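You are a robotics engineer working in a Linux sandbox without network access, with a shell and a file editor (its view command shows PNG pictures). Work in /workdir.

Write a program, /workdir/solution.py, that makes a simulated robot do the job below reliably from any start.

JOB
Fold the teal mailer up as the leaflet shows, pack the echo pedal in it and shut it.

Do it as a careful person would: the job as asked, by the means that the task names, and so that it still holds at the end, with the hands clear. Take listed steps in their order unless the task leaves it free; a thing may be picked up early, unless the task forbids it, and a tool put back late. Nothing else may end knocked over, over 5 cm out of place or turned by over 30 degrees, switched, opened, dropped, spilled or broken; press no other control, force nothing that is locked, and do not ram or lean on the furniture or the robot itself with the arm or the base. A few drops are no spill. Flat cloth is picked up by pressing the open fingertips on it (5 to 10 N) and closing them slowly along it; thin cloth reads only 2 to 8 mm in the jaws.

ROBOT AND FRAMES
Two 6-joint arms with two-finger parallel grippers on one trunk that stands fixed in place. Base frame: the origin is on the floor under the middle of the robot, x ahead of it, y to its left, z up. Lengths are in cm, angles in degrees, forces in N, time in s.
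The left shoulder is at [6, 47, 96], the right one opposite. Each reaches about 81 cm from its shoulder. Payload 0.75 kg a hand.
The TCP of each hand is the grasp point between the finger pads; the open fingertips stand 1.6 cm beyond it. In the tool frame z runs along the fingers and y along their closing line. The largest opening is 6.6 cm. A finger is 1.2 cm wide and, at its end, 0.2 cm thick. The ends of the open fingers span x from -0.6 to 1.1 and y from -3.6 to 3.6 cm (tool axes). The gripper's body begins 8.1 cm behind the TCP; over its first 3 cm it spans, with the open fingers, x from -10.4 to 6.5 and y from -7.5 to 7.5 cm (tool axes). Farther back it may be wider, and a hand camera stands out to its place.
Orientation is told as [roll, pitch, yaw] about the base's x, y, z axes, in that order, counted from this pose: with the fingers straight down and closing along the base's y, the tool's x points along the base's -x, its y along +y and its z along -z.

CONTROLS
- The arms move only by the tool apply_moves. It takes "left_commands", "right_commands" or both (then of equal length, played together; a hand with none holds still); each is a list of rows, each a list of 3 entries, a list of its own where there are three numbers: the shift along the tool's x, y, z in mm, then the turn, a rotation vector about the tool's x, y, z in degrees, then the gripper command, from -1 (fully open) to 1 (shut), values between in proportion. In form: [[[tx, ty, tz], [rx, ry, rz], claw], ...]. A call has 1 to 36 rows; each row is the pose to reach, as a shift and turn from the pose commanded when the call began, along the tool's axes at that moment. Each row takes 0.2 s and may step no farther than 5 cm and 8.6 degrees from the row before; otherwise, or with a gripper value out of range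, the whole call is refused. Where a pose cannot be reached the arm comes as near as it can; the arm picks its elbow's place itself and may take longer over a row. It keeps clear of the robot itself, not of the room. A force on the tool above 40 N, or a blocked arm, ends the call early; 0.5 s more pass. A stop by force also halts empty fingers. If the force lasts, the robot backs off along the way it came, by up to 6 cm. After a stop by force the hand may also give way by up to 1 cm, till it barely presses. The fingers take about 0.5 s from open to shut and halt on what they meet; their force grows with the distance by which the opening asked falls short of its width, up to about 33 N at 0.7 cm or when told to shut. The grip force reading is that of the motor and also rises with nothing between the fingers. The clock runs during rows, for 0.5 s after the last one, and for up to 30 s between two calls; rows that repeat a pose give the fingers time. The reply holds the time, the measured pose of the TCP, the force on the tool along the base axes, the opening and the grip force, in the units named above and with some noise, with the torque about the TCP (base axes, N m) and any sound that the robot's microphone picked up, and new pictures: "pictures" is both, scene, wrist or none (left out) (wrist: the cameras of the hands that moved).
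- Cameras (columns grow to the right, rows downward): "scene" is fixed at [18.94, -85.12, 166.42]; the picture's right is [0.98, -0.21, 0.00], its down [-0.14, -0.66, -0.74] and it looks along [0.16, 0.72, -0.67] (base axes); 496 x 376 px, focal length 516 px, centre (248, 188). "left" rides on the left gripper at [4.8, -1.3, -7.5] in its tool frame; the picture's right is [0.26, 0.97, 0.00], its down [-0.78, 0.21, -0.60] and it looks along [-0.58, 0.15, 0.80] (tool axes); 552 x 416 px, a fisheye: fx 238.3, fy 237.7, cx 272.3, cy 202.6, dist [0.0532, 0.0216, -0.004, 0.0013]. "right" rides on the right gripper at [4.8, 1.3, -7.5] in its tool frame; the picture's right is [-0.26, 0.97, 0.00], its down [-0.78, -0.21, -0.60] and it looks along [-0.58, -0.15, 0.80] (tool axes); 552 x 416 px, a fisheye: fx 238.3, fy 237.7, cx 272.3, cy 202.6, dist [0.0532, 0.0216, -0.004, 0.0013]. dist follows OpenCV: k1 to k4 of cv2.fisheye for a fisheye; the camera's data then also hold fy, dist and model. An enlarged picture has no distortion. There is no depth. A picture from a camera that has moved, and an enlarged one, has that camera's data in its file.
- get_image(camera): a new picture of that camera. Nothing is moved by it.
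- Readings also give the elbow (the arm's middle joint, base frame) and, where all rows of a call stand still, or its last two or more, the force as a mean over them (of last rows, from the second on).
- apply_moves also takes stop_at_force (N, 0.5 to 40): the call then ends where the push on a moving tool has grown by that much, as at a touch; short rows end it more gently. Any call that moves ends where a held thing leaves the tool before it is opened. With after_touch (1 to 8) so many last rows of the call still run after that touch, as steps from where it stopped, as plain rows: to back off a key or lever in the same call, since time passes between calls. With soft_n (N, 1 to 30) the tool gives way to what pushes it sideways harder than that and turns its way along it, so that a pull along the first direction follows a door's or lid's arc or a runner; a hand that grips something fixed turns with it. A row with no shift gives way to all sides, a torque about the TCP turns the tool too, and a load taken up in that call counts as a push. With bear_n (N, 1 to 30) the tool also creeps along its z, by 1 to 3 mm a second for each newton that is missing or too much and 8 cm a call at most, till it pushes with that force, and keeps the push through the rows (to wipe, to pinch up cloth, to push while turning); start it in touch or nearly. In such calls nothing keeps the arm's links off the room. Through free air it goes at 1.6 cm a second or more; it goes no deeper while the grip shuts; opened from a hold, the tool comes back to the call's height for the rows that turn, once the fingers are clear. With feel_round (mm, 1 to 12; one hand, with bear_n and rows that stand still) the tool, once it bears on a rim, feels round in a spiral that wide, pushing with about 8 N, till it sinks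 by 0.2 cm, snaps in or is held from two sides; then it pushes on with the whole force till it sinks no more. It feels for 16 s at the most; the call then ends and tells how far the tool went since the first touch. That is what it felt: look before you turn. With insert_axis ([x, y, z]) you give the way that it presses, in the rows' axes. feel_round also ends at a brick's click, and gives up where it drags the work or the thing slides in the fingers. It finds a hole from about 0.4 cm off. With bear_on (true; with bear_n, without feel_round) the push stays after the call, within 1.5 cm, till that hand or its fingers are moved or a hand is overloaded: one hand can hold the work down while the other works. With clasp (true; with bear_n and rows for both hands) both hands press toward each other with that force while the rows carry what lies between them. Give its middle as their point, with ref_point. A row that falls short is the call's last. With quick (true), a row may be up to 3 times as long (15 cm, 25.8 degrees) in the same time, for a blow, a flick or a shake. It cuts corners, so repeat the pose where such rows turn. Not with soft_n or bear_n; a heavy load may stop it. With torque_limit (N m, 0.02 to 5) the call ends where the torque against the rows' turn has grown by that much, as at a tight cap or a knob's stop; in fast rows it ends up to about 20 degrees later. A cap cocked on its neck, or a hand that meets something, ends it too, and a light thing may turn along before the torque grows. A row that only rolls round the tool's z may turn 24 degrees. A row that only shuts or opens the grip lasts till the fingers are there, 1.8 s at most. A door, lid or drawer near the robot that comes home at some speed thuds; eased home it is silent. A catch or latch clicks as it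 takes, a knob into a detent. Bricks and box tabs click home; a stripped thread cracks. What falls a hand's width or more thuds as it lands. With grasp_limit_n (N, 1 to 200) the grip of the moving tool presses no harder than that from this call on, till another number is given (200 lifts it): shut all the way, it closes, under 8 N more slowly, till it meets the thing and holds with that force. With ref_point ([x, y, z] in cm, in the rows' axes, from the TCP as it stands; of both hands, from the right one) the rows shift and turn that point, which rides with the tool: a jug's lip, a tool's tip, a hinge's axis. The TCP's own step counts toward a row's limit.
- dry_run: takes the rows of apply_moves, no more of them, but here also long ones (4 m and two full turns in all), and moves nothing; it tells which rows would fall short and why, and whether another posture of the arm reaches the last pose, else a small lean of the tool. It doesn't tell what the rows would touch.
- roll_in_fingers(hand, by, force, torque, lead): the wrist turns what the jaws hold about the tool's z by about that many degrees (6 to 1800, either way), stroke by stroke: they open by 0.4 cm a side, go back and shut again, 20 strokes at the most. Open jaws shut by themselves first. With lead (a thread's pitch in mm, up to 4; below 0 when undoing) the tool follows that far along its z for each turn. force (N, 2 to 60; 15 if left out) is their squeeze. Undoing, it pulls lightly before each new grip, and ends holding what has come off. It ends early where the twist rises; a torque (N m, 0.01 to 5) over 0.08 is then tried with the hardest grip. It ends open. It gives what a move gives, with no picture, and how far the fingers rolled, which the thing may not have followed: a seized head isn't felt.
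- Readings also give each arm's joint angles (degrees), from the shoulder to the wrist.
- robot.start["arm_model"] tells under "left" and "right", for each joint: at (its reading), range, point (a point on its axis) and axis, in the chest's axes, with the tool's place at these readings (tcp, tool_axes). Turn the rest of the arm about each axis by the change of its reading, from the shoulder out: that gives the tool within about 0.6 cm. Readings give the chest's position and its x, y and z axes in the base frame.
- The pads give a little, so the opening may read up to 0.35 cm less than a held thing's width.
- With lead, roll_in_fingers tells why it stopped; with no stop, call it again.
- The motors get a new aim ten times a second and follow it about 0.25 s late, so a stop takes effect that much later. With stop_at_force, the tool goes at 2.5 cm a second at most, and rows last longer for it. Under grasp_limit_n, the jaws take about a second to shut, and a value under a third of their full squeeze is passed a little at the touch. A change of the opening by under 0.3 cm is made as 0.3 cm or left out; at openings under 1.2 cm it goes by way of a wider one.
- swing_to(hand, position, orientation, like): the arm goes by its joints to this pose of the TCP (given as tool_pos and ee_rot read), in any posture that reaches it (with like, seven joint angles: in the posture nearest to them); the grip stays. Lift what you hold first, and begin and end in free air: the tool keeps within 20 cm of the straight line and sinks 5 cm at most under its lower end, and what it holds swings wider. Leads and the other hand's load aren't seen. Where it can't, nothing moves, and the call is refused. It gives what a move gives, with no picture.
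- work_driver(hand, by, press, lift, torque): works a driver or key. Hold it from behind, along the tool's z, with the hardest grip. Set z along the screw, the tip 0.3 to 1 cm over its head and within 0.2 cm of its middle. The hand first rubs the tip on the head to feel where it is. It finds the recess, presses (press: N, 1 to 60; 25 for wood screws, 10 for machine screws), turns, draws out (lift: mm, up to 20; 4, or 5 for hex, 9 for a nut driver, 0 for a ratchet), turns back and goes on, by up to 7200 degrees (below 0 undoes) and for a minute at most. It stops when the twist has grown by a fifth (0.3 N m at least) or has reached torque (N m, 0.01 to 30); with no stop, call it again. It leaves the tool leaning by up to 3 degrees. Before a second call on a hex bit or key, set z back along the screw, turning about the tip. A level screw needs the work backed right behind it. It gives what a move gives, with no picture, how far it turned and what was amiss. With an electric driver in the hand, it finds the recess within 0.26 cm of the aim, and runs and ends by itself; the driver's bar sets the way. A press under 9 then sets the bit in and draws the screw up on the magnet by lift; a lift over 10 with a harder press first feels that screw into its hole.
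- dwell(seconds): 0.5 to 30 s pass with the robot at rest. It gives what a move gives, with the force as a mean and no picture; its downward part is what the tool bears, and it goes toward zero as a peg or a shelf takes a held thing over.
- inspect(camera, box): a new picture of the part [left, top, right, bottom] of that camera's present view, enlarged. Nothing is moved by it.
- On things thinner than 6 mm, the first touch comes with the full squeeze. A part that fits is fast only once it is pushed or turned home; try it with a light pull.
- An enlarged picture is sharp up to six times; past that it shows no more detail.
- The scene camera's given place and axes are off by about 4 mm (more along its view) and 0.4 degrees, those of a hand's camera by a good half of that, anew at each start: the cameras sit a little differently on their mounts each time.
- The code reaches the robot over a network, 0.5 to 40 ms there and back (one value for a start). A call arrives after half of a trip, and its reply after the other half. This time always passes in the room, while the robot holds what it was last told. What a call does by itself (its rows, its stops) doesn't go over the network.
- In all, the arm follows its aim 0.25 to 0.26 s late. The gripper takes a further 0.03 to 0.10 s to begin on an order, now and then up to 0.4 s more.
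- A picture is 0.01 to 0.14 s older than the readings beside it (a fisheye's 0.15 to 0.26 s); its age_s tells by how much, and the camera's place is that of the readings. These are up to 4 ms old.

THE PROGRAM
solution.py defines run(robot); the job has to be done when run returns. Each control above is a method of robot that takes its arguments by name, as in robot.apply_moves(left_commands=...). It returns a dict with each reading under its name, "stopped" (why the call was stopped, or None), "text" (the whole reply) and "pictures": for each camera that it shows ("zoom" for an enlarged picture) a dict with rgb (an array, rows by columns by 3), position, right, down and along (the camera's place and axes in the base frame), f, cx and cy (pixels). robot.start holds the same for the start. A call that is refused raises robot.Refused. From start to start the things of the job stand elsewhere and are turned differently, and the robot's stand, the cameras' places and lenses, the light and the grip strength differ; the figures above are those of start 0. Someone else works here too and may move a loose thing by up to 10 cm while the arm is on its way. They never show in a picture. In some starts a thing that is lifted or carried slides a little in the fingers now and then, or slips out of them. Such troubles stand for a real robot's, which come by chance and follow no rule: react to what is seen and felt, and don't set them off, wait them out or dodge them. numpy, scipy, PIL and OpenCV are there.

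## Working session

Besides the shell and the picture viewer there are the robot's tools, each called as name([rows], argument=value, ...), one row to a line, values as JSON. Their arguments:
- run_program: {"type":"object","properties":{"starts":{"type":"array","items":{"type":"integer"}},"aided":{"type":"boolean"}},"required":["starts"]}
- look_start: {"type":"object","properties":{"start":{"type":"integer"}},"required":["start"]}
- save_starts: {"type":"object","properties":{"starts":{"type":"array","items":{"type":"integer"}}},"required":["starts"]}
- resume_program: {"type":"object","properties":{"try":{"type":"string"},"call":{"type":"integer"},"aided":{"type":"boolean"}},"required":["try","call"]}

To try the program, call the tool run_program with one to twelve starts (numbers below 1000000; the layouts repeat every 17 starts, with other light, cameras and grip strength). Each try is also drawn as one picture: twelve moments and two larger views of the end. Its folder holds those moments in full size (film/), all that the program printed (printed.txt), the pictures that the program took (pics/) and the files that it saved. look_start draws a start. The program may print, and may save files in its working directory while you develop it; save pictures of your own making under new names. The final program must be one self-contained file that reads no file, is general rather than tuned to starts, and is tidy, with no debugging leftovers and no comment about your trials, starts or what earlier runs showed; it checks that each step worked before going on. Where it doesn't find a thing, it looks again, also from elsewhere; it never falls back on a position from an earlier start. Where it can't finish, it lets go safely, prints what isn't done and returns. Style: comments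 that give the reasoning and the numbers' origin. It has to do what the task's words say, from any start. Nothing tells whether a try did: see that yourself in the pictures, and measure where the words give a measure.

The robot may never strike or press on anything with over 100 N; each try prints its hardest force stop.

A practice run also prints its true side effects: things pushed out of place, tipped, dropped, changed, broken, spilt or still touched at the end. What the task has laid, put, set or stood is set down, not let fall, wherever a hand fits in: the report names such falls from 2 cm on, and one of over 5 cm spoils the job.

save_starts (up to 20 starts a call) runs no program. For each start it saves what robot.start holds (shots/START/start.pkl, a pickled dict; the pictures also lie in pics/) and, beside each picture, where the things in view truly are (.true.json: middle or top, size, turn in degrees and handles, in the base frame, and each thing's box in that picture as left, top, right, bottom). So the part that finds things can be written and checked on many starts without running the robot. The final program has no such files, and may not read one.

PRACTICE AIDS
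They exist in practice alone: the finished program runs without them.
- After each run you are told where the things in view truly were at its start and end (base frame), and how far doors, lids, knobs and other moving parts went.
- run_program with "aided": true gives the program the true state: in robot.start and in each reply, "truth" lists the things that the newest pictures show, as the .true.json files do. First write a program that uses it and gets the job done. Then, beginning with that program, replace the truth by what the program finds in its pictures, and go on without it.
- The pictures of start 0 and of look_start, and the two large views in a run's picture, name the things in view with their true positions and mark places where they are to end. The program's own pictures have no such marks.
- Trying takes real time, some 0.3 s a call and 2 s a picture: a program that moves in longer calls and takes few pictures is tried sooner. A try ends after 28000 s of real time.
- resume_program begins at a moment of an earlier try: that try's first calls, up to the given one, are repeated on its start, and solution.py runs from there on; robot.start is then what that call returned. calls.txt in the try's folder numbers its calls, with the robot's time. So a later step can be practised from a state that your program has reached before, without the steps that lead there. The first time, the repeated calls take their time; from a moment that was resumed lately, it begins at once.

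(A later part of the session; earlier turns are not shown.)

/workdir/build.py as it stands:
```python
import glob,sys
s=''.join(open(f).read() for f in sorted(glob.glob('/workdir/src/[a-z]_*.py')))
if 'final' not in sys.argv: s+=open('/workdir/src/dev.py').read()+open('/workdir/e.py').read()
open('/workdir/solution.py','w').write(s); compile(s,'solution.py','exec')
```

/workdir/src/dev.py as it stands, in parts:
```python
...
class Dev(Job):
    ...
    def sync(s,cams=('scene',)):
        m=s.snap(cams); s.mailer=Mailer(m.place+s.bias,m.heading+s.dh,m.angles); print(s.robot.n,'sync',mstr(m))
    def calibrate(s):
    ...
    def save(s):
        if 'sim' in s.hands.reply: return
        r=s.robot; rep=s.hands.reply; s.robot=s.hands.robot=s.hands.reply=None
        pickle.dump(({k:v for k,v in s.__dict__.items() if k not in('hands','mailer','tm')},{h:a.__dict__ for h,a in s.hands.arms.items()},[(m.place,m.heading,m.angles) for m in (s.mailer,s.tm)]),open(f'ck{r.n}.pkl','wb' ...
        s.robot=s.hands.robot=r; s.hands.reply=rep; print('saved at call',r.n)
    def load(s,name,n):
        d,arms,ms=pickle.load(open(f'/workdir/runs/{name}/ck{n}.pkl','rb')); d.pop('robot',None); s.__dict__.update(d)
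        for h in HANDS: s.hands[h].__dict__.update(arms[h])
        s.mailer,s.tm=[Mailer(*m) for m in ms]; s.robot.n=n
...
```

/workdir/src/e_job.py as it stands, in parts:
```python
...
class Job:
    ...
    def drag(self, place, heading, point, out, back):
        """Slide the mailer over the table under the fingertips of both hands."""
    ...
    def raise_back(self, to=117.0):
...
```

```bash
cd /workdir && cat src/c_mailer.py src/d_see.py
```

```text
# ----------------------------------------------------------------------------- the mailer

CARD = 0.3   # thickness (cm)


class Panel:
    """A stiff piece of the blank: its outline when flat, and the crease by which it hangs on its parent."""

    def __init__(self, parent, outline, pivot, axis):
        self.parent, self.outline = parent, np.array(outline, float)
        self.pivot, self.axis = np.array([*pivot, CARD / 2]), np.array([*axis, 0.0])


def cutting_pattern():
    """The blank as measured on rectified pictures, in cm: u from the base's middle toward the lid, v to the left."""
    def mirrored(half, axis):
        other = np.array(half, float)[::-1]
        other[:, axis] *= -1
        return np.vstack([half, other])

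    panels = {
        "base": Panel(None, mirrored([(-5.9, 9.83), (5.9, 9.83)], 1), (0, 0), (1, 0)),
        "front": Panel("base", mirrored([(-5.9, 9.55), (-11.38, 9.55), (-11.38, 1.0), (-10.7, 0.7), (-10.4, 0.1)], 1),
                       (-5.9, 0), (0, 1)),
        "back": Panel("base", mirrored([(5.9, 9.55), (11.39, 9.55)], 1), (5.9, 0), (0, -1)),
        "lid": Panel("back", mirrored([(11.39, 8.75), (22.9, 8.75)], 1), (11.39, 0), (0, -1)),
        "flap": Panel("lid", mirrored([(22.88, 8.27), (25.6, 8.27), (26.44, 8.1), (27.15, 7.62), (27.63, 6.9),
                                       (27.8, 6.07)], 1), (22.88, 0), (0, -1))}
    ear = np.array([(6.2, 9.49), (6.2, 14.6), (6.6, 15.0), (9.6, 15.0), (10.98, 12.5), (11.2, 9.49)])
    wing = [(11.7, 8.7), (11.8, 9.45), (12.25, 10.25), (12.95, 11.0), (13.8, 11.66), (15.05, 12.52), (16.45, 13.33),
            (20.6, 13.33), (22.2, 8.7)]
    inner = mirrored([(5.62, 16.02), (5.35, 21.33), (4.2, 21.33), (4.05, 21.6), (2.15, 21.6), (2.0, 21.33)], 0)
    for hand, s in SIDE.items():
        for name, parent, outline, crease in (
                ("outer", "base", mirrored([(6.05, 9.83), (6.05, 15.34)], 0), 9.83),
                ("top", hand + " outer", mirrored([(5.65, 15.34), (5.62, 16.02)], 0), 15.34),
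                ("inner", hand + " top", inner, 16.02),
                ("front ear", "front", ear * (-1, 1), 9.49),
                ("back ear", "back", ear, 9.49),
                ("wing", "lid", wing, 8.7)):
            panels[f"{hand} {name}"] = Panel(parent, np.array(outline) * (1, s), (0, s * crease), (s, 0))
    return panels


PANELS = cutting_pattern()
NAMES = list(PANELS)
CREASES = NAMES[1:]


def ancestors(name):
    return [] if name == "base" else [name] + ancestors(PANELS[name].parent)


def cut_edges(step=0.4):
    """Points along the cut edges of the flat blank: panel number, place, direction along and direction outward."""
    number, place, along, outward = [], [], [], []
    for k, panel in enumerate(PANELS.values()):
        for a, b in zip(panel.outline, np.roll(panel.outline, -1, 0)):
            t, count = unit(b - a), max(1, round(np.linalg.norm(b - a) / step))
            n = np.array([t[1], -t[0]])
            n = -n if inside(panel.outline, ((a + b) / 2 + 0.02 * n)[None])[0] else n
            points = a + (np.arange(count)[:, None] + 0.5) / count * (b - a)
            creased = np.any([inside(other.outline, points + 0.08 * n) for other in PANELS.values()], 0)
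            for point in points[~creased]:
                number.append(k)
                place.append([*point, CARD / 2])
                along.append([*t, 0])
                outward.append([*n, 0])
    return np.array(number), np.array(place), np.array(along), np.array(outward)


EDGE_PANEL, EDGE_PLACE, EDGE_ALONG, EDGE_OUT = cut_edges()
# MOVED_BY[panel, crease]: whether folding that crease moves that panel.
MOVED_BY = np.array([[crease in ancestors(name) for crease in CREASES] for name in NAMES])


class Mailer:
    """Where the mailer lies and how far each crease is folded (degrees, 0 flat, 90 as in the finished box)."""

    def __init__(self, place, heading, angles=None):
        self.place, self.heading = np.array(place, float), float(heading)
        self.angles = dict(angles or dict.fromkeys(CREASES, 0.0))

    def folded(self, angles):
        return Mailer(self.place, self.heading, {**self.angles, **angles})

    @property
    def axes(self):
        return rot((0, 0, self.heading))

    def world(self, point):
        return self.place + np.asarray(point, float) @ self.axes.T

    def local(self, point):
        return (np.asarray(point, float) - self.place) @ self.axes

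    def frames(self):
        """For each panel, the turn and shift that take it from the flat pattern to the base frame."""
        frames = {"base": (self.axes, self.place)}
        for name in CREASES:
            panel = PANELS[name]
            turn, shift = frames[panel.parent]
            fold = rot(panel.axis * self.angles[name])
            frames[name] = turn @ fold, shift + turn @ (panel.pivot - fold @ panel.pivot)
        return frames

    def point(self, name, flat):
        """Where a point (u, v, height over the table) of the flat panel now is."""
        turn, shift = self.frames()[name]
        return shift + turn @ np.array(flat, float)


# ----------------------------------------------------------------------------- seeing

def sample(image, pixels):
    """The image's values at these pixels; NaN off the picture."""
    pixels = np.asarray(pixels, np.float32)
    flat = pixels.reshape(-1, 2)
    flat = np.vstack([flat, np.zeros((-len(flat) % 512 or 512, 2), np.float32)]).reshape(-1, 512, 2)
    values = cv2.remap(image, flat, None, cv2.INTER_LINEAR, borderMode=cv2.BORDER_CONSTANT, borderValue=[np.nan] * 4)
    return values.reshape(-1, *image.shape[2:])[:pixels.size // 2].reshape(pixels.shape[:-1] + image.shape[2:])


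class View:
    """A picture, and the place and axes (right, down, along) of its camera once the known errors are taken out."""

    def __init__(self, picture, arm=None, scene_error=None):
        self.lens = {key: picture.get(key) for key in ("f", "fy", "cx", "cy", "dist", "model")}
        self.told = np.array(picture["position"]), np.column_stack([picture[k] for k in ("right", "down", "along")])
        self.arm, self.scene_error = arm, scene_error
        if arm:
            self.joints, self.tool = arm.joints.copy(), arm.axes.copy()
        self.jitter = np.zeros(6)   # what is left for this picture alone: shift and turn in the base frame
        self.rgb = cv2.GaussianBlur(picture["rgb"].astype(np.float32), (0, 0), 0.7)
        self.bright = self.rgb.mean(-1)
        # Green minus red is strongly positive on the card and negative on wood, floor and pedal, in any light.
        self.teal = self.rgb[..., 1] - self.rgb[..., 0]
        self.update()

    def update(self):
        p, axes = self.told
        if self.arm:
            turn, shift = self.arm.correction(self.joints)
            p = turn @ (p + self.tool @ self.arm.mount[:3]) + shift
            axes = turn @ rot(self.tool @ self.arm.mount[3:]) @ axes
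        else:
            p, axes = p + self.scene_error[:3], rot(self.scene_error[3:]) @ axes
        self.place, self.axes = p + self.jitter[:3], rot(self.jitter[3:]) @ axes

    def project(self, points):
        x, y, z = np.moveaxis((np.asarray(points, float) - self.place) @ self.axes, -1, 0)
        lens = self.lens
        if lens["model"] == "fisheye":
            r = np.hypot(x, y) + 1e-9
            t = np.arctan2(r, z)
            scale = t * (1 + sum(k * t ** (2 * i + 2) for i, k in enumerate(lens["dist"]))) / r
            scale = np.where(t < 1.2, scale, 1e4 / r)   # the lens's circle ends at about 70 degrees
            return np.stack([lens["cx"] + lens["f"] * scale * x, lens["cy"] + lens["fy"] * scale * y], -1)
        z = np.maximum(z, 1e-3)
        return np.stack([lens["cx"] + lens["f"] * x / z, lens["cy"] + lens["f"] * y / z], -1)


def table_grid(height, step):
    xs, ys = np.arange(0, 90, step), np.arange(-60, 60, step)
    return np.stack([*np.meshgrid(xs, ys), np.full((len(ys), len(xs)), height)], -1)


def find_blank(views, height, step=0.75):
    """Rough place of the flat blank: its outline is slid and turned over a map of the table's teal and bare spots."""
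    grid = table_grid(height, step)
    votes = 0
    for view in views:
        pixels = view.project(grid)
        bright = np.nan_to_num(sample(view.bright, pixels))
        tint = np.nan_to_num(sample(view.teal, pixels)) / (bright + 15)
        votes = votes + np.where(tint > 0.25, 1.0, np.where((tint < -0.05) & (bright > 70), -1.0, 0.0))
    votes = np.clip(votes, -1, 1).astype(np.float32)
    half, best = int(30 / step), (0, None)
    for heading in range(-180, 180, 3):
        shape = np.zeros((2 * half + 1, 2 * half + 1), np.float32)
        for panel in PANELS.values():
            corners = half + panel.outline @ rot((0, 0, heading))[:2, :2].T / step
            cv2.fillPoly(shape, [np.round(16 * corners).astype(np.int32)], 1.0, shift=4)
        rim = cv2.dilate(shape, np.ones((7, 7), np.uint8)) - shape
        score = cv2.filter2D(votes, -1, shape - rim, borderType=cv2.BORDER_CONSTANT) / (shape.sum() + rim.sum())
        if score.max() > best[0]:
            best = score.max(), Mailer(grid[np.unravel_index(score.argmax(), score.shape)], heading)
    return best[1] if best[0] > 0.35 else None


class Outline:
    """The mailer's cut edges as one view should see them."""

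    def __init__(self, view, mailer):
        frames = mailer.frames()
        turns, shifts = (np.array([frames[name][k] for name in NAMES]) for k in (0, 1))
        turn = turns[EDGE_PANEL]
        middle = shifts[EDGE_PANEL] + np.einsum("nij,nj->ni", turn, EDGE_PLACE)
        along, out = (np.einsum("nij,nj->ni", turn, d) for d in (EDGE_ALONG, EDGE_OUT))
        to_camera = unit(view.place - middle)
        facing = (turn[:, :, 2] * to_camera).sum(1)
        self.points = middle + turn[:, :, 2] * (np.sign(facing) * CARD / 2)[:, None]
        self.pixels = view.project(self.points)
        across = unit(view.project(self.points + 0.05 * along) - self.pixels)[:, ::-1] * (1, -1)
        sign = np.sign(((view.project(self.points + 0.05 * out) - self.pixels) * across).sum(1))
        self.normals = across * sign[:, None]
        # Pixels that each point moves along its normal for a centimetre along x, y and z.
        self.gain = np.stack([((view.project(self.points + 0.01 * d) - self.pixels) * self.normals).sum(1) / 0.01
                              for d in np.eye(3)], 1)
        height, width = view.teal.shape
        self.seen = (self.pixels > 3).all(1) & (self.pixels < (width - 4, height - 4)).all(1) & (abs(facing) > 0.15)
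        self.seen &= ~hidden(frames, view.place, self.points)
        # The edge is an outline against the table only if nothing of the mailer lies just beyond it.
        beyond = self.points + 0.7 * unit(self.gain)
        self.against_table = ~hidden(frames, view.place, view.place + 3 * (beyond - view.place))
        pivots = np.array([frames[name][1] + frames[name][0] @ PANELS[name].pivot for name in CREASES])
        axes = np.array([frames[name][0] @ PANELS[name].axis for name in CREASES])
        swing = np.radians(np.cross(axes, self.points[:, None] - pivots)) * MOVED_BY[EDGE_PANEL][..., None]
        spin = np.radians(np.cross(UP, self.points - mailer.place))
        self.by_mailer = np.column_stack([self.gain, (self.gain * spin).sum(1), (self.gain[:, None] * swing).sum(2)])
        self.by_camera = -np.column_stack([self.gain, np.radians(np.cross(self.points - view.place, self.gain))])


def hidden(frames, eye, points):
    """Which of the points lie behind a panel, seen from the eye."""
    result = np.zeros(len(points), bool)
    for name, (turn, shift) in frames.items():
        a, b = (eye - shift) @ turn, (points - shift) @ turn
        face = CARD if a[2] > CARD / 2 else 0.0
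        f = (face - a[2]) / (b[:, 2] - a[2] + 1e-12)
        between = (f > 0) & ((1 - f) * np.linalg.norm(b - a, axis=1) > 0.1)
        if between.any():
            result[between] |= inside(PANELS[name].outline, (a + f[between, None] * (b[between] - a))[:, :2])
    return result


def match_edges(view, outline, reach):
    """For the outline's points: how many pixels outward the picture's edge lies, and which points found one."""
    index = np.flatnonzero(outline.seen & outline.against_table)
    steps = np.arange(-reach - 4, reach + 4.1, 0.5)
    pixels = outline.pixels[index, None] + steps[:, None] * outline.normals[index, None]
    teal, bright = sample(view.teal, pixels), sample(view.bright, pixels)
    tint = teal / (bright + 15)
    drop = np.nan_to_num(teal[:, 6:-10] - teal[:, 10:-6])
    fits = (tint[:, :-16] > 0.15) & (tint[:, 16:] < -0.03) & (bright[:, 16:] > 45)
    score = np.where(fits, drop, 0) * np.exp(-0.5 * (steps[8:-8] / reach) ** 2)
    best, around = score.argmax(1), np.arange(-4, 5)
    near = np.take_along_axis(drop, np.clip(best[:, None] + around, 0, drop.shape[1] - 1), 1)
    weight = np.maximum(near - 0.5 * near[:, 4:5], 0)
    offset = steps[8:-8][best] + 0.5 * (weight * around).sum(1) / (weight.sum(1) + 1e-9)
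    found = score.max(1, initial=0) > 5
    return index[found], offset[found]


# How far the calibration's parts may be off (cm and degrees), from the robot's description.
OFFSET_SPREAD = np.array([1.0, 1.0, 1.0, 2.5, 2.0, 2.5])
MOUNT_SPREAD = np.array([0.25] * 3 + [0.25] * 3)
SCENE_SPREAD = np.array([0.6] * 3 + [0.4] * 3)
JITTER_SPREAD = np.array([0.05] * 3 + [0.1] * 3)


def fit(views, mailer, spread, reaches, calibrate=False):
    """Move the mailer's model onto its edges in the views (robust Gauss-Newton). Returns it and the share that fits.

    spread: how far x, y, table height, heading and each crease may be from the given mailer.
    With calibrate, the arms' joint offsets and the cameras' errors are fitted too.
    """
    state = np.array([*mailer.place, mailer.heading, *mailer.angles.values()])
    blocks = [(state, state.copy(), np.maximum(spread, 1e-4))]
    if calibrate:
        for view in views:
            parts = ([(view.arm.offset, OFFSET_SPREAD), (view.arm.mount, MOUNT_SPREAD)] if view.arm
                     else [(view.scene_error, SCENE_SPREAD)])
            blocks += [(value, np.zeros(6), sigma) for value, sigma in parts if not any(value is b[0] for b in blocks)]
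    blocks += [(view.jitter, np.zeros(6), JITTER_SPREAD * (1 if view.arm else 0.3)) for view in views]
    starts = np.cumsum([0] + [len(block[0]) for block in blocks])
    column = {id(block[0]): slice(a, b) for block, a, b in zip(blocks, starts, starts[1:])}
    stiffness = np.concatenate([block[2] for block in blocks]) ** -2.0
    for reach in reaches:
        rows, offsets = [], []
        for view in views:
            outline = Outline(view, mailer)
            index, offset = match_edges(view, outline, reach)
            row, by_camera = np.zeros((len(index), starts[-1])), outline.by_camera[index]
            row[:, column[id(state)]], row[:, column[id(view.jitter)]] = outline.by_mailer[index], by_camera
            if calibrate and view.arm:
                row[:, column[id(view.arm.offset)]] = by_camera @ view.arm.jacobian(view.joints + view.arm.offset, view.place)
                row[:, column[id(view.arm.mount)]] = by_camera @ np.kron(np.eye(2), view.tool)
            elif calibrate:
                row[:, column[id(view.scene_error)]] = by_camera
            rows.append(row)
            offsets.append(offset)
        rows, offsets = np.vstack(rows), np.concatenate(offsets)
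        pull = stiffness * np.concatenate([mean - value for value, mean, _ in blocks])
        noise, step = max(0.7, reach / 5), np.zeros(starts[-1])
        for k in range(6):
            weight = noise ** -2 / (1 + ((offsets - rows @ step) / (noise * (3 if k < 2 else 1))) ** 2)
            information = rows.T @ (rows * weight[:, None]) + np.diag(stiffness)
            step = np.linalg.solve(information, rows.T @ (weight * offsets) + pull)
        for value, _, _ in blocks:
            value += step[column[id(value)]]
        for view in views:
            view.update()
        mailer = Mailer(state[:3], state[3], zip(CREASES, state[4:]))
    mailer.error = np.sqrt(np.diag(np.linalg.inv(information))[:len(state)])
    return mailer, int((abs(offsets - rows @ step) < 1.2).sum()), len(offsets)
```

```bash
cd /workdir && cat src/e_job.py src/dev.py e.py s1.py ls.sh
```

```text
# ----------------------------------------------------------------------------- the job

NO_PUSH = np.zeros(3)


def lean(hand, out=0.0, back=0.0, roll=0.0):
    """Tool axes in the mailer's frame: rolled about the fingers, then leaned outward and toward the lid."""
    s = SIDE[hand]
    direction = np.array([np.tan(np.radians(back)), s * np.tan(np.radians(out)), 1.0])
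    axis = np.cross(UP, direction)
    return rot(unit(axis) * np.degrees(np.arctan(np.linalg.norm(axis)))) @ rot((0, 0, s * roll)) @ DOWN


class Job:
    def __init__(self, robot):
        self.robot, self.hands = robot, Hands(robot)
        self.mailer = None

    def pose(self, hand, point, axes, opening=0.0, finger=0, push=NO_PUSH):
        """A path's entry, from the mailer's frame. finger: the outer (1) or inner (-1) fingertip goes to the point."""
        axes = self.mailer.axes @ axes
        tip = self.mailer.world(point) - finger * SIDE[hand] * opening / 2 * axes[:, 1]
        return tip, axes, opening, self.mailer.axes @ push

    def go(self, hand, path, **options):
        return self.hands.play({hand: path}, **options)

    def hold(self, hand, point, axes, height=5.0):
        """Pin the card to the table with the shut fingertips."""
        u, v = point
        self.go(hand, [self.pose(hand, (u, v, 0) - height * axes[:, 2], axes), self.pose(hand, (u, v, 1.3), axes)])
        self.go(hand, [self.pose(hand, (u, v, CARD), axes), self.pose(hand, (u, v, CARD), axes, push=-14 * UP)], speed=4, rest=0)

    def back_off(self, hand, distance=5.0):
        tip, axes, opening = self.hands[hand].goal
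        return tip - distance * axes[:, 2], axes, opening, NO_PUSH

    def release(self, hand, distance=5.0):
        """Straight up first: a fingertip that leaves sideways takes the card along."""
        tip, axes, opening = self.hands[hand].goal
        return [(tip, axes, opening, NO_PUSH), (tip + UP, axes, opening, NO_PUSH), (tip + UP - distance * axes[:, 2], axes, opening, NO_PUSH)]

    def drag(self, place, heading, point, out, back):
        """Slide the mailer over the table under the fingertips of both hands."""
        def both(height, push=NO_PUSH):
            return {hand: [(self.mailer.world((point[0], SIDE[hand] * point[1], height)), lean(hand, out, back), 0.0, push)]
                    for hand in HANDS}
        start = self.mailer
        self.hands.play(both(9.0))
        self.hands.play(both(1.5))
        self.hands.play(both(CARD, -4 * UP), speed=4, rest=0)
        paths = {hand: [] for hand in HANDS}
        shift, turn = np.array([*place, start.place[2]]) - start.place, heading - start.heading
        last = both(CARD)
        for f in np.linspace(0, 1, 7)[1:]:
            self.mailer = Mailer(start.place + f * shift, start.heading + f * turn, start.angles)
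            now = both(CARD)
            for hand in HANDS:
                paths[hand].append(now[hand][0][:3] + (4 * unit(now[hand][0][0] - last[hand][0][0]) - 4 * UP,))
            last = now
        self.hands.play(paths, speed=5)
        self.hands.play({hand: self.release(hand, 6) for hand in HANDS})

    def prise(self, hand, edge, inward, length, axes, finger, to=60.0):
        """Lift a flat panel by its cut edge: a fingertip pushes on the edge and friction takes it up the arc.

        axes(angle) gives the tool's axes along the way.
        """
        edge, inward = np.array([*edge, 0.0]), np.array([*inward, 0.0])
        at = lambda d, z, push=NO_PUSH: self.pose(hand, edge + d * inward + z * UP, axes(0), MAX_OPEN, finger, push)
        self.go(hand, [at(-0.9, 5.0), at(-0.9, 1.2)])
        self.go(hand, [at(-0.9, -0.1), at(0.3, -0.1), at(0.3, -0.1, 7 * inward)], speed=3)
        met = (self.fingertip(hand, finger) - edge) @ inward
        self.note(f"at edge {met:.2f}")
        hinge, path = edge + (length + met) * inward + CARD / 2 * UP, []
        for angle in np.linspace(0, to, 9)[1:]:
            radial = sin(angle) * UP - cos(angle) * inward
            path.append(self.pose(hand, hinge + (length - 0.3) * radial, axes(angle), MAX_OPEN, finger, -7 * radial))
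        self.go(hand, path[:4], speed=4)
        self.note("half")
        self.go(hand, path[4:], speed=4)
        self.note("up")
        self.go(hand, [self.pose(hand, hinge + (length + 1.5) * radial - inward, axes(to), MAX_OPEN, finger)])
        self.note("off")

    def fingertip(self, hand, finger=0):
        tip, axes = self.hands[hand].pose()
        return self.mailer.local(tip + finger * SIDE[hand] * self.hands[hand].width / 2 * axes[:, 1])

    def raise_back(self, to=117.0):
        hand, other = "left", "right"
        self.hold(other, (18.5, 0.0), lean(other, 30, 0))
        self.prise(hand, (18.5, 13.33), (0, -1), 4.63, lambda a: lean(hand, 12 + 0.5 * a), 1, 68)
        self.go(other, self.release(other, 3))
        self.hold(other, (-2.0, -7.0), lean(other, 48, -15), 3)
        self.go(hand, [self.pose(hand, (14.3, v, z), lean(hand, 57), MAX_OPEN, 1) for v, z in ((14.5, 4), (13.5, 0.7), (10.0, 0.6))], speed=6)
        self.note("under")
        path = []
        for a in [*range(4, int(to), 8), to]:
            f = min(a / 20, 1)
            point = (5.9, 0, 0.15) + rot((0, -a, 0)) @ (8.4, 10.0 - 2.7 * f, 0.45 - 0.6 * f)
            path.append(self.pose(hand, point, lean(hand, np.interp(a, (0, 30), (57, 68)), 0, np.interp(a, (45, 115), (0, -80))), MAX_OPEN, 1))
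        for k in (4, 8, 12, 16):
            self.go(hand, path[k - 4:k], speed=8)
            self.note("lid")
        for k in (-3, -5):
            self.go(hand, path[k:k + 2][::-1], speed=8)
            self.note("lid back")
        self.go(hand, [self.back_off(hand, 10)])
        self.go(other, self.release(other))
        self.note("done")

    def raise_front(self, to=114.0):
        hand, other = "left", "right"
        self.hold(other, (0.0, -2.5), lean(other, 50, -18))
        self.go(hand, [self.pose(hand, (-8, 15, 14), lean(hand, 15, 0, -45), MAX_OPEN)])
        self.prise(hand, (-11.38, 2.5), (1, 0), 5.48, lambda a: lean(hand, 0, -8 - 0.2 * a, -90), -1, 48)
        axes = lean(hand, 0, -12, -90)
        path = [self.pose(hand, (-12.3, 2.5, z), axes, MAX_OPEN, -1) for z in (4, 0.5)]
        for a in [*range(18, int(to), 8), to]:
            radial, normal = np.array([-cos(a), 0, sin(a)]), np.array([sin(a), 0, cos(a)])
            depth = 1.3 * (np.array([cos(72), 0, -sin(72)]) if a < 72 else -radial)
            push = -np.interp(a, (40, 60), (5, 0)) * radial
            path.append(self.pose(hand, (-5.9, 2.5, 0.15) + 5.48 * radial - 0.15 * normal + depth, axes,
                                  np.interp(a, (40, 80), (MAX_OPEN, 5)), -1, push))
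        for k in (5, 10, 15):
            self.go(hand, path[k - 5:k], speed=5)
            self.note("front")
        self.go(hand, [path[-3], path[-5], self.pose(hand, (-8, 2.5, 9), path[-1][1], 4, -1)], speed=6)
        self.note("done")

# ---- development harness
import pickle, os, time
np.set_printoptions(precision=2, suppress=True, linewidth=200)
TN={'front':'front wall','back':'back wall','lid':'lid','flap':'tuck flap'}
for _h in HANDS:
    for _a,_b in (('outer','outer wall'),('top','wall top'),('inner','inner wall'),('front ear','front ear'),('back ear','back ear'),('wing','lid wing')): TN[_h+' '+_a]=_h+' '+_b
def short(n): return n if ' ' not in n else n[0]+'.'+{'outer':'O','top':'W','inner':'I','front ear':'fe','back ear':'be','wing':'wg'}[n.split(' ',1)[1]]
def true_mailer(truth,prior=None):
    T={t['name']:t for t in truth}; ang=dict(prior.angles) if prior else dict.fromkeys(CREASES,0.); seen=[]
    for n,k in TN.items():
        if 'teal mailer '+k in T: ang[n]=T['teal mailer '+k]['now']; seen.append(n)
    m=Mailer([0,0,0],0,ang); A=[];B=[]
    for n in seen:
        if all(a in seen for a in ancestors(n)[1:]):
            pv=PANELS[n].pivot.copy()
            if 'ear' in n: pv[0]=8.73*(1 if 'back' in n else -1)
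            if 'wing' in n: pv[0]=16.99
            A.append(m.point(n,pv)[:2]); B.append(T['teal mailer '+TN[n]]['pivot'][:2])
    if len(A)>=3:
        A=np.array(A)@[1,1j];B=np.array(B)@[1,1j]; z=((B-B.mean())*np.conj(A-A.mean())).sum(); z/=abs(z); c=B.mean()-z*A.mean()
        m=Mailer([c.real,c.imag,74],np.degrees(np.angle(z)),ang)
    elif 'teal mailer' in T: m=Mailer([*T['teal mailer']['centre'][:2],74],T['teal mailer']['yaw']+90,ang)
    elif prior: m=prior.folded(ang)
    m.seen=seen; m.tilt=T.get('teal mailer',{}).get('tilt'); return m
def mstr(m):
    seen=getattr(m,'seen',CREASES)
    return f"[{m.place[0]:.2f} {m.place[1]:.2f} h{m.heading:.1f}{' TILT%s'%m.tilt if getattr(m,'tilt',0) else ''}] "+' '.join(f"{short(n)}{a:.0f}{'' if n in seen else '?'}" for n,a in m.angles.items() if abs(a)>=.7)
class Rec:
    def __init__(s,r,n0=0): s._r=r; s.start=r.start; s.Refused=r.Refused; s.n=n0; s.log=[('start',{},s._strip(r.start))]
    def _strip(s,rep): return {k:(v if k!='pictures' else {c:{a:x for a,x in p.items() if a!='rgb'} for c,p in v.items()}) for k,v in rep.items()}
    def __getattr__(s,n):
        f=getattr(s._r,n)
        def g(**k):
            rep=f(**k); s.n+=1; s.log.append((n,k,s._strip(rep)))
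            if rep.get('stopped'): print('  STOP',s.n,rep['stopped'][:110])
            for l in rep.get('text','').split('\n'):
                if 'sound' in l or 'heard' in l or 'short' in l: print('  >>',s.n,l[:200])
            return rep
        return g
    def dump(s): pickle.dump(s.log,open('log.pkl','wb'))
CAL=[((30,18,22),(0,0,-20)),((34,16,14),(25,-8,30)),((32,14,14),(30,15,-50)),((38,16,14),(-5,10,-90)),((30,16,12),(-5,-25,-60)),((36,18,14),(40,-10,-10)),((34,18,18),(0,10,20))]
class Dev(Job):
    bias=np.zeros(3); dh=0.; tm=None
    def truth(s):
        r=s.hands.reply
        if 'sim' in r: s.tm=r['sim']
        elif r.get('truth'): s.tm=true_mailer(r['truth'],s.tm)
        return s.tm
    def snap(s,cams=('left','right')):
        if 'sim' in s.hands.reply: return s.truth()
        for c in cams:
            r=s.robot.get_image(camera=c); s.tm=true_mailer(r['truth'],s.tm)
        return s.tm
    def note(s,t,cams=('left',)):
        m=s.snap(cams); H=s.hands
        print(s.robot.n,t,mstr(m),*[f"{h[0]}{s.mailer.local(H[h].pose()[0])-s.mailer.local(H[h].goal[0])}".replace('  ',' ') for h in HANDS])
    def sync(s,cams=('scene',)):
        m=s.snap(cams); s.mailer=Mailer(m.place+s.bias,m.heading+s.dh,m.angles); print(s.robot.n,'sync',mstr(m))
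    def calibrate(s):
        H=s.hands; se=np.zeros(6); views=[]
        for h in HANDS: H.swing(h,np.array([30,SIDE[h]*22,98.]),lean(h,0,0,-20))
        if 'sim' in H.reply: s.mailer=s.truth(); return
        for k,(p,a) in enumerate(CAL):
            H.play({h:[(np.array([p[0],SIDE[h]*p[1],74+p[2]]),lean(h,*a),6.6,NO_PUSH)] for h in HANDS},pictures='both' if k==0 else 'wrist',rest=2)
            for h in HANDS: views.append(View(H.reply['pictures'][h],H[h]))
            if k==0: views.append(View(H.reply['pictures']['scene'],None,se))
        m=find_blank(views[:3],74.)
        m,a,b=fit(views,m,np.r_[2,2,.001,5,np.zeros(16)],(40,30,20,12,8,5,4,4),True)
        t=s.tm=true_mailer(s.robot.start['truth']); s.bias=m.place-t.place; s.dh=m.heading-t.heading; s.mailer=m; s.scene_error=se
        print('cal',a,b,s.bias,s.dh)
        for h in HANDS: H[h].goal=H[h].pose()+(6.6,)
    def save(s):
        if 'sim' in s.hands.reply: return
        r=s.robot; rep=s.hands.reply; s.robot=s.hands.robot=s.hands.reply=None
        pickle.dump(({k:v for k,v in s.__dict__.items() if k not in('hands','mailer','tm')},{h:a.__dict__ for h,a in s.hands.arms.items()},[(m.place,m.heading,m.angles) for m in (s.mailer,s.tm)]),open(f'ck{r.n}.pkl','wb'))
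        s.robot=s.hands.robot=r; s.hands.reply=rep; print('saved at call',r.n)
    def load(s,name,n):
        d,arms,ms=pickle.load(open(f'/workdir/runs/{name}/ck{n}.pkl','rb')); d.pop('robot',None); s.__dict__.update(d)
        for h in HANDS: s.hands[h].__dict__.update(arms[h])
        s.mailer,s.tm=[Mailer(*m) for m in ms]; s.robot.n=n
    def tip(s,h,finger=0):
        p,A=s.hands[h].pose(); return s.mailer.local(p+finger*SIDE[h]*s.hands[h].width/2*A[:,1])
    def F(s,h): return (s.hands[h].force@s.mailer.axes).round().astype(int)
def run(robot):
    if 'arm_model' not in robot.start: robot.start.update({k:v for k,v in pickle.load(open('/workdir/shots/7/start.pkl','rb')).items() if k=='arm_model'})
    robot=Rec(robot)
    try: steps(Dev(robot))
    finally: robot.dump()
def steps(J):
    if 'sim' in J.hands.reply: J.calibrate()
    else: J.load('011_start10',9)
    J.drag((31.5,1),0,(8.6,12),25,10); J.sync(); J.save()
    J.raise_back(); J.sync(); J.save()
    J.hands.play({'left':[J.pose('left',(-4,22,14),lean('left',30,10))]})
    J.drag((37,1),0,(-2,13),25,0); J.sync(); J.save()
    J.raise_front(); J.sync(); J.save()
from sim import *
import os,time; os.chdir('/tmp')
S=loadsol(); R=Sim(S,(31.6,-4),19); t=time.time()
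try: S.run(R)
finally:
    print(time.time()-t); R.sheet(20,41,8,[(-40,-12,25),(15,50,20)],at=(10,3,6))
cd /workdir; python3 build.py && python3 s1.py "$@" | sed 's/[lr].f[+-]|base:[0-9]* \?//g' | grep -v '^ *\[[0-9]* t[0-9]*\] *$'
```

```bash
cd /workdir && cat sim.py tl.py build.py; nproc; free -g
```

```text
"""local stand-in for path design (no pictures): python3 sim.py [x y heading]"""
import mujoco,sys,copy,pickle,numpy as np,cv2,importlib.util
from scipy.spatial.transform import Rotation as Ro
def loadsol():
    sp=importlib.util.spec_from_file_location('solution','/workdir/solution.py'); S=importlib.util.module_from_spec(sp); sys.modules['solution']=S; sp.loader.exec_module(S); return S
class Refused(Exception): pass
def f(v): return ' '.join('%.6g'%x for x in np.ravel(v))
PAR=dict(M=0.5,ey=24.,mu_card=.5,mu_table=.5,mu_finger=1.,dens=.045)
class Sim:
    Refused=Refused
    def __init__(s,S,place=(32,1),heading=0,angles=None,pedal=(56,-22,30),**par):
        s.S=S; s.par=P={**PAR,**par}; meshes=[]
        def mesh(n,v): meshes.append(f'<mesh name="{n}" vertex="{f(np.array(v)/100)}"/>'); return n
        def panel(n):
            p=S.PANELS[n]; o=p.outline
            if 'inner' in n: o=o[abs(o[:,1])<21.4]
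            if 'top' in n: o=o.copy()
            area=cv2.contourArea(o.astype(np.float32)); k=n.replace(' ','_')
            g=f'<geom name="{k}" type="mesh" mesh="{mesh(k,[[*q,z] for q in o for z in (0.025,S.CARD-0.025)])}" mass="{area*P["dens"]/1000}" friction="{P["mu_card"]}" rgba=".1 .6 .7 1" contype="1" conaffinity="7"/>'
            kids=''.join(panel(c) for c in S.NAMES if S.PANELS[c].parent==n)
            if n=='base': return f'<body name="base" pos="{place[0]/100} {place[1]/100} .7398" euler="0 0 {heading}"><freejoint/>{g}{kids}</body>'
            L=np.ptp(o[np.abs((o-p.pivot[:2])@[p.axis[1],-p.axis[0]])<.1]@p.axis[:2])/100
            kk=P['M']*L/np.radians(P['ey'])
            return f'<body name="{k}"><joint name="{k}" pos="{f(p.pivot/100)}" axis="{f(p.axis)}" stiffness="{kk}" damping="{kk*.02}" armature="2e-5" range="-30 170"/>{g}{kids}</body>'
        def box(n,x,y,z,c='.3 .3 .3'): 
            b=np.array([x,y,z])/100; return f'<geom name="{n}" type="box" pos="{f(b.mean(1))}" size="{f(np.ptp(b,axis=1)/2)}" rgba="{c} 1"'
        arms='';acts=''
        for h,sd in S.SIDE.items():
            A=f' mass="0" contype="{2 if sd>0 else 4}" conaffinity="{13 if sd>0 else 11}" friction="{P["mu_finger"]}"/>'
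            ax=[(0,0,-sd),(0,1,0),(0,1,0),(-sd,0,0),(0,1,0),(-sd,0,0)]; pos=[(.06,sd*.47,.96),(0,0,0),(.06,0,.3),(0,0,0),(.3,0,0),(0,0,0)]
            tool=box(h[0]+'.rail',(-2,2),(-7.5,7.5),(-11,-8.1))+A+box(h[0]+'.body',(-2.5,2.5),(-3.5,3.5),(-21,-11))+A+box(h[0]+'.cam',(2,6.5),(-2.5,2.5),(-10,-6.5),'.8 .3 .3')+A+box(h[0]+'.dummy',(-10.4,-2),(-2.3,2.3),(-16,-11))+A
            for sg in (1,-1):
                v=[(x,sg*y,z) for z,xs,ys in ((1.6,(-.28,.78),(0,.15)),(-3.5,(-1.4,1.9),(.49,2.42)),(-8.1,(-1.6,2),(.9,3.2))) for x in xs for y in ys]
                n=f'{h[0]}.f{"+" if sg>0 else "-"}'
                tool+=f'<body gravcomp="1"><inertial pos="0 0 0" mass=".05" diaginertia="1e-5 1e-5 1e-5"/><joint name="{n}" type="slide" axis="0 {sg} 0" range="0 .033" damping="60" armature=".3"/><geom name="{n}" type="mesh" mesh="{mesh(n,v)}" rgba="{".5 .5 .5" if sg>0 else ".35 .35 .45"} 1"{A}</body>'
            b=f'<body name="{h}" pos=".1996 0 0" quat="{f(Ro.from_matrix(S.FLANGE).as_quat(scalar_first=True))}">{tool}</body>'
            for j in range(5,-1,-1):
                kp=np.degrees(S.STIFFNESS[j]); g={3:f'<geom name="{h[0]}.forearm" type="capsule" fromto="0 0 0 .29 0 0" size=".028" rgba=".3 .3 .3 1"{A}'}.get(j,'')
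                b=f'<body pos="{f(pos[j])}" gravcomp="1"><inertial pos="0 0 0" mass=".3" diaginertia="1e-3 1e-3 1e-3"/><joint name="{h}{j}" axis="{f(ax[j])}" damping="{kp*.12}" armature="{kp*.001}" frictionloss="{S.STIFFNESS[j]*S.FRICTION[j]}" solreffriction=".005 1" solimpfriction=".9999 .9999 .001"/>{g}{b}</body>'
            arms+=b; acts+=''.join(f'<position joint="{h}{j}" kp="{np.degrees(S.STIFFNESS[j])}"/>' for j in range(6))+f'<position joint="{h[0]}.f+" kp="18000" forcerange="-66 66"/>'
        E=' contype="8" conaffinity="7" friction="%g"/>'%P['mu_table']; mail=panel('base')
        eq=''.join(f'<joint joint1="{h[0]}.f+" joint2="{h[0]}.f-" solref=".003 1" solimp=".99 .999 .001"/>' for h in S.HANDS)
        eq+=''.join(f'<connect name="{h}" body1="{h}_inner" body2="base" anchor="0 {sd*.2133} .0015" active="false" solref=".02 1"/>' for h,sd in S.SIDE.items())
        xml=f'''<mujoco><compiler autolimits="true"/><option timestep=".001" integrator="implicitfast" cone="elliptic" impratio="5"/>
        <default><geom solref=".004 1" solimp=".97 .995 .0005"/></default><asset>{"".join(meshes)}</asset><worldbody>
        <geom name="table" type="plane" pos="0 0 .74" size="2 2 .1" rgba=".8 .7 .55 1"{E}{box("platform",(-10,18),(-60,60),(79,82.8),".2 .2 .25")}{E}{box("leaflet",(66,67),(-15,30),(74,90),".9 .9 .9")}{E}
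        {mail}<body name="pedal" pos="{pedal[0]/100} {pedal[1]/100} .757" euler="0 0 {pedal[2]}"><freejoint/><geom name="pedal" type="box" size=".047 .022 .017" mass=".2" rgba=".9 .8 .1 1" contype="9" conaffinity="15" friction=".5"/></body>
        {arms}</worldbody><equality>{eq}</equality><actuator>{acts}</actuator></mujoco>'''
        s.m=m=mujoco.MjModel.from_xml_string(xml); s.d=d=mujoco.MjData(m)
        s.cq=np.array([m.joint(n.replace(' ','_')).qposadr[0] for n in S.CREASES]); s.latched={}
        for h,sd in S.SIDE.items(): m.eq_data[m.equality(h).id][3:6]=[0,sd*.0915,.0035]
        for n,a in (angles or {}).items(): i=s.cq[S.CREASES.index(n)]; d.qpos[i]=m.qpos_spring[i]=np.radians(a)
        s.aq={h:np.array([m.joint(f'{h}{j}').qposadr[0] for j in range(6)]) for h in S.HANDS}
        base={'chest position':[0,0,96],'arm_model':{h:{'point':[[0,0,0],[6,sd*47,0]]} for h,sd in S.SIDE.items()}}
        s.F={h:np.zeros(3) for h in S.HANDS};s.lp={};s.arm={};s.cmd={};s.film=[];s.touch={};s.n=0;s.every=.5;s.last=-9;s.quiet=False
        for k,h in enumerate(S.HANDS):
            q=np.array([50,6,100,0,75,30.]); d.qpos[s.aq[h]]=d.ctrl[7*k:7*k+6]=np.radians(q-[0,0,90,0,0,0])
            d.joint(h[0]+'.f+').qpos=d.joint(h[0]+'.f-').qpos=d.ctrl[7*k+6]=.033
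        mujoco.mj_forward(m,d); s.start={**base,**s.reply()}
        for h in S.HANDS: s.arm[h]=S.Arm(h,s.start); s.cmd[h]=s.arm[h].read_pose()
    def mailer(s):
        b=s.d.body('base'); R=b.xmat.reshape(3,3)
        M=s.S.Mailer(b.xpos*100,np.degrees(np.arctan2(R[1,0],R[0,0])),zip(s.S.CREASES,np.degrees(s.d.qpos[s.cq]))); M.tilt=round(np.degrees(np.arccos(min(1,R[2,2])))); return M
    def reply(s,stopped=None):
        r={'t':s.d.time,'stopped':stopped,'text':'','pictures':{},'sim':s.mailer(),'sim_pedal':(s.d.body('pedal').xpos*100,s.d.body('pedal').xmat.reshape(3,3).copy())}
        for h in s.S.HANDS:
            b=s.d.body(h); r[h+'_tool_pos']=b.xpos*100; r[h+'_ee_rot']=Ro.from_matrix(b.xmat.reshape(3,3)@s.S.DOWN).as_euler('xyz',degrees=True)
            r[h+'_joint angles']=np.insert(np.degrees(s.d.qpos[s.aq[h]])+[0,0,90,0,0,0],2,0); r[h+'_gripper_width']=200*s.d.joint(h[0]+'.f+').qpos[0]
            r[h+'_wrist_force']=s.F[h]; r[h+'_gripper_force']=0
        return r
    def forces(s,note=False):
        F={h:np.zeros(3) for h in s.S.HANDS}; w=np.zeros(6); pair={}
        for i,c in enumerate(s.d.contact):
            n=[s.m.geom(g).name for g in c.geom]
            if not any('.' in x for x in n) and not(note and 'table' not in n): continue
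            mujoco.mj_contactForce(s.m,s.d,i,w); v=c.frame.reshape(3,3).T@w[:3]
            for x,sg in zip(n,(-1,1)):
                if '.' in x: F['left' if x[0]=='l' else 'right']+=sg*v
            k='|'.join(sorted(n,key=lambda x:'.' not in x)); pair[k]=pair.get(k,0)+w[0]
        if note:
            s.lp={k:.8*s.lp.get(k,0)+.2*pair.get(k,0) for k in {*s.lp,*pair} if k in pair or s.lp[k]>.05}
            for k in pair: s.touch[k]=max(s.touch.get(k,0),s.lp[k])
        return F
    def aim(s,h,p,R):
        a=s.arm[h]; q,slack=a.solve(p+R@s.S.TIP,R)
        if slack<.5 or abs(q[3])>170 or abs(q[5])>170 or not 10<q[4]<124 or q[1]>68: s.warn.add(f'{h[0]} LIMIT slack{slack:.0f} q{(q/10).round()*10}')
        return np.radians(q+a.sag-[0,0,90,0,0,0])
    def go(s,target,T,stop=40):
        d,m=s.d,s.m; c0=d.ctrl.copy(); n=max(1,round(T/.01)); ey=np.radians(s.par['ey'])
        for i in range(n):
            d.ctrl[:]=c0+(target-c0)*(i+1)/n; mujoco.mj_step(m,d,10); q=d.qpos[s.cq]; m.qpos_spring[s.cq]=np.clip(m.qpos_spring[s.cq],q-ey,q+ey)
            if i%3==0:
                F=s.forces(True); s.F={h:.8*s.F[h]+.2*F[h] for h in F}; A=s.mailer().angles
                for h in s.S.HANDS:
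                    if not d.eq_active[m.equality(h).id] and A[h+' outer']>80 and A[h+' top']+A[h+' inner']>175: d.eq_active[m.equality(h).id]=1; s.warn.add('click '+h)
                if d.time-s.last>=s.every: s.last=d.time; s.film.append((s.n,d.time,d.qpos.copy()))
                if max(np.linalg.norm(s.F[h]) for h in F)>min(stop,32 if stop<99 else 999): return False
        return True
    def finish(s,ok):
        if not ok:
            for k,h in enumerate(s.S.HANDS): s.d.ctrl[7*k:7*k+6]=s.d.qpos[s.aq[h]]; b=s.d.body(h); s.cmd[h]=b.xpos*100,b.xmat.reshape(3,3).copy()
        s.go(s.d.ctrl.copy(),.5,999); s.n+=1
        if not s.quiet: print(f'   [{s.n} t{s.d.time:.0f}]',' '.join(f'{k}:{v:.0f}' for k,v in s.touch.items() if v>.3),*list(s.warn)[:3])
        s.touch={}; return s.reply(None if ok else 'force')
    def apply_moves(s,left_commands=None,right_commands=None,stop_at_force=40,**k):
        rows={h:c for h,c in zip(s.S.HANDS,(left_commands,right_commands)) if c}; c0=dict(s.cmd); s.warn=set(); ok=True
        for i in range(len(list(rows.values())[0])):
            t=s.d.ctrl.copy()
            for h,c in rows.items():
                p,R=c0[h]; s.cmd[h]=p+R@c[i][0]/10,R@s.S.rot(c[i][1]); j=7*s.S.HANDS.index(h); t[j:j+6]=s.aim(h,*s.cmd[h]); t[j+6]=.0165*(1-c[i][2])-(.002 if c[i][2]>.99 else 0)
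            ok=s.go(t,.2,stop_at_force)
            if not ok: break
        return s.finish(ok)
    def swing_to(s,hand,position,orientation,like=None):
        s.warn=set(); s.cmd[hand]=np.array(position),Ro.from_euler('xyz',orientation,degrees=True).as_matrix()@s.S.DOWN
        t=s.d.ctrl.copy(); j=7*s.S.HANDS.index(hand); t[j:j+6]=s.aim(hand,*s.cmd[hand]); return s.finish(s.go(t,1))
    def dwell(s,seconds): s.warn=set(); s.go(s.d.ctrl.copy(),min(seconds,1),999); return s.finish(True)
    def render(s,qpos,eye,at=None,w=330,h=250,fov=50):
        d=mujoco.MjData(s.m); d.qpos[:]=qpos; mujoco.mj_kinematics(s.m,d)
        at=s.at+np.array(at if at is not None else (2,0,6))/100; eye=at+np.array(eye)/100; z=s.S.unit(at-eye); x=s.S.unit(np.cross(z,[1e-3,0,1])); y=np.cross(z,x); F=w/2/np.tan(np.radians(fov/2))
        img=np.full((h,w,3),(200,180,140),np.uint8); zb=np.zeros((h,w)); from scipy.spatial import ConvexHull
        for g in range(s.m.ngeom):
            G=s.m.geom(g); t=G.type[0]
            if t==0 or G.name in('platform','leaflet'): continue
            if t==7: i=G.dataid[0]; v=s.m.mesh_vert[s.m.mesh_vertadr[i]:][:s.m.mesh_vertnum[i]]
            else: v=np.array([(a,b,c) for a in(-1,1) for b in(-1,1) for c in(-1,1)])*(G.size if t==6 else [G.size[0],G.size[0],G.size[1]])
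            v=(d.geom_xpos[g]+v@d.geom_xmat[g].reshape(3,3).T-eye)@np.c_[x,y,z]
            if v[:,2].min()<.03: continue
            H=ConvexHull(v); px=v[:,:2]/v[:,2:]*F+(w/2,h/2); X,Y=np.meshgrid((np.arange(w)-w/2)/F,(np.arange(h)-h/2)/F)
            for e in np.unique(H.equations.round(4),axis=0):
                if e[3]<=0: continue
                mask=np.zeros((h,w),np.uint8); cv2.fillConvexPoly(mask,cv2.convexHull((16*px[abs(v@e[:3]+e[3])<2e-4]).astype(np.int32)),1,shift=4)
                i=np.nonzero(mask); inv=np.minimum(-(e[0]*X[i]+e[1]*Y[i]+e[2])/e[3],1/v[:,2].min()); k=inv>zb[i]; i=(i[0][k],i[1][k]); zb[i]=inv[k]
                img[i]=np.clip(255*G.rgba[:3]*(.85+.45*e[:3]@[-.45,-.75,-.5])*(1+.08*(g%3-1)),0,255)
        return img
    def sheet(s,t0,t1,n,eyes,name='/workdir/m1.png',cols=4,**k):
        ims=[]; T=np.array([x[1] for x in s.film]); s.at=s.film[int(abs(T-t0).argmin())][2][:3]
        for eye in eyes:
            for t in np.linspace(t0,t1,n):
                c,t,q=s.film[int(abs(T-t).argmin())]; im=s.render(q,eye,**k); cv2.putText(im,f'{c+1} t{t:.1f}',(3,14),0,.45,(255,0,0),1); ims.append(im)
        ims+=[ims[0]*0]*(-len(ims)%cols); cv2.imwrite(name,np.vstack([np.hstack(ims[i:i+cols]) for i in range(0,len(ims),cols)])[...,::-1])
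import json,glob,sys,numpy as np,cv2
from PIL import Image,ImageDraw
exec(open('/workdir/src/lib0.py').read())
def load(f):
    d=json.load(open(f[:-4]+'.json')); d={k:(np.array(v) if isinstance(v,list) else v) for k,v in d.items()}
    d['rgb']=np.array(Image.open(f).convert('RGB')); return d
def sheet(ims,c,name,scale=1,labels=None,gamma=1):
    ims=[Image.open(i).convert('RGB') if isinstance(i,str) else Image.fromarray(i) if isinstance(i,np.ndarray) else i for i in ims]
    if gamma!=1: ims=[i.point(lambda v:255*(v/255)**gamma) for i in ims]
    ims=[i.resize((int(i.size[0]*scale),int(i.size[1]*scale)),Image.LANCZOS) for i in ims]
    w=max(i.size[0] for i in ims);h=max(i.size[1] for i in ims)
    r=(len(ims)+c-1)//c
    S=Image.new('RGB',(w*c,h*r)); D=ImageDraw.Draw(S)
    for k,i in enumerate(ims):
        S.paste(i,(w*(k%c),h*(k//c)))
        if labels: D.text((w*(k%c)+3,h*(k//c)+3),str(labels[k]),fill=(255,255,0))
    S.save(name)
def lastrun(): return sorted(glob.glob('/workdir/runs/*'),key=lambda s:int(s.split('/')[-1].split('_')[0]))[-1]
def ortho(pic,o,a,b,ra,rb,s):
    A,B=np.meshgrid(np.arange(ra[0],ra[1],1/s),np.arange(rb[0],rb[1],1/s))
    uv=project(pic,o+A[...,None]*a+B[...,None]*b).astype(np.float32)
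    im=cv2.remap(pic['rgb'],uv[...,0],uv[...,1],cv2.INTER_LINEAR)
    return im
def grid(im,ra,rb,s,step=1):
    im=im.copy(); ov=im.copy()
    for x in range(int(np.ceil(ra[0])),int(ra[1])+1,step):
        X=int((x-ra[0])*s); cv2.line(ov,(X,0),(X,im.shape[0]),(255,0,0) if x%5==0 else (0,0,0),1)
    for y in range(int(np.ceil(rb[0])),int(rb[1])+1,step):
        Y=int((y-rb[0])*s); cv2.line(ov,(0,Y),(im.shape[1],Y),(255,0,0) if y%5==0 else (0,0,0),1)
    im=cv2.addWeighted(im,.7,ov,.3,0)
    for x in range(int(np.ceil(ra[0])),int(ra[1])+1):
        if x%5==0: cv2.putText(im,str(x),(int((x-ra[0])*s)+2,12),0,.45,(255,0,0),1)
    for y in range(int(np.ceil(rb[0])),int(rb[1])+1):
        if y%5==0: cv2.putText(im,str(y),(2,int((y-rb[0])*s)-2),0,.45,(255,0,0),1)
    return im
def loadlog(run):
    """log entries with rgb attached (pictures matched in order per camera)"""
    log=pickle.load(open(run+'/log.pkl','rb')); files={}
    for f in sorted(glob.glob(run+'/pics/*.png'),key=lambda s:int(s.split('/')[-1].split('_')[0])): files.setdefault(f.split('_')[-1][:-4],[]).append(f)
    for n,a,rep in log:
        for c,p in (rep.get('pictures') or {}).items():
            fs=files.get(c,[])
            while fs:
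                f=fs.pop(0); j=json.load(open(f[:-4]+'.json'))
                if np.allclose(j['position'],p['position'],atol=.011) and abs(j['cx']-p['cx'])<.2 and abs(j.get('age_s',0)-p.get('age_s',0))<1e-3: p['file']=f; break
    return log
def rgbof(p): return dict(p,rgb=np.array(Image.open(p['file']).convert('RGB')))
import glob,sys
s=''.join(open(f).read() for f in sorted(glob.glob('/workdir/src/[a-z]_*.py')))
if 'final' not in sys.argv: s+=open('/workdir/src/dev.py').read()+open('/workdir/e.py').read()
open('/workdir/solution.py','w').write(s); compile(s,'solution.py','exec')
2
               total        used        free      shared  buff/cache   available
Mem:               3           0           3           0           0           3
Swap:              0           0           0
```

View /workdir/start0/pics/000_scene.png

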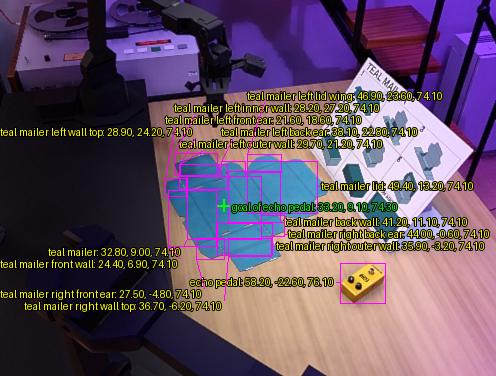

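```bash
cd /workdir && cat > e.py <<'EOF'
def steps(J):
    if 'sim' in J.hands.reply: J.calibrate()
    else: J.load('011_start10',9)
    J.drag((31.5,1),0,(8.6,12),25,10); J.sync(); J.save()
    J.raise_back(112); J.sync(); J.save()
EOF
python3 build.py
```

```text
(no output)
```

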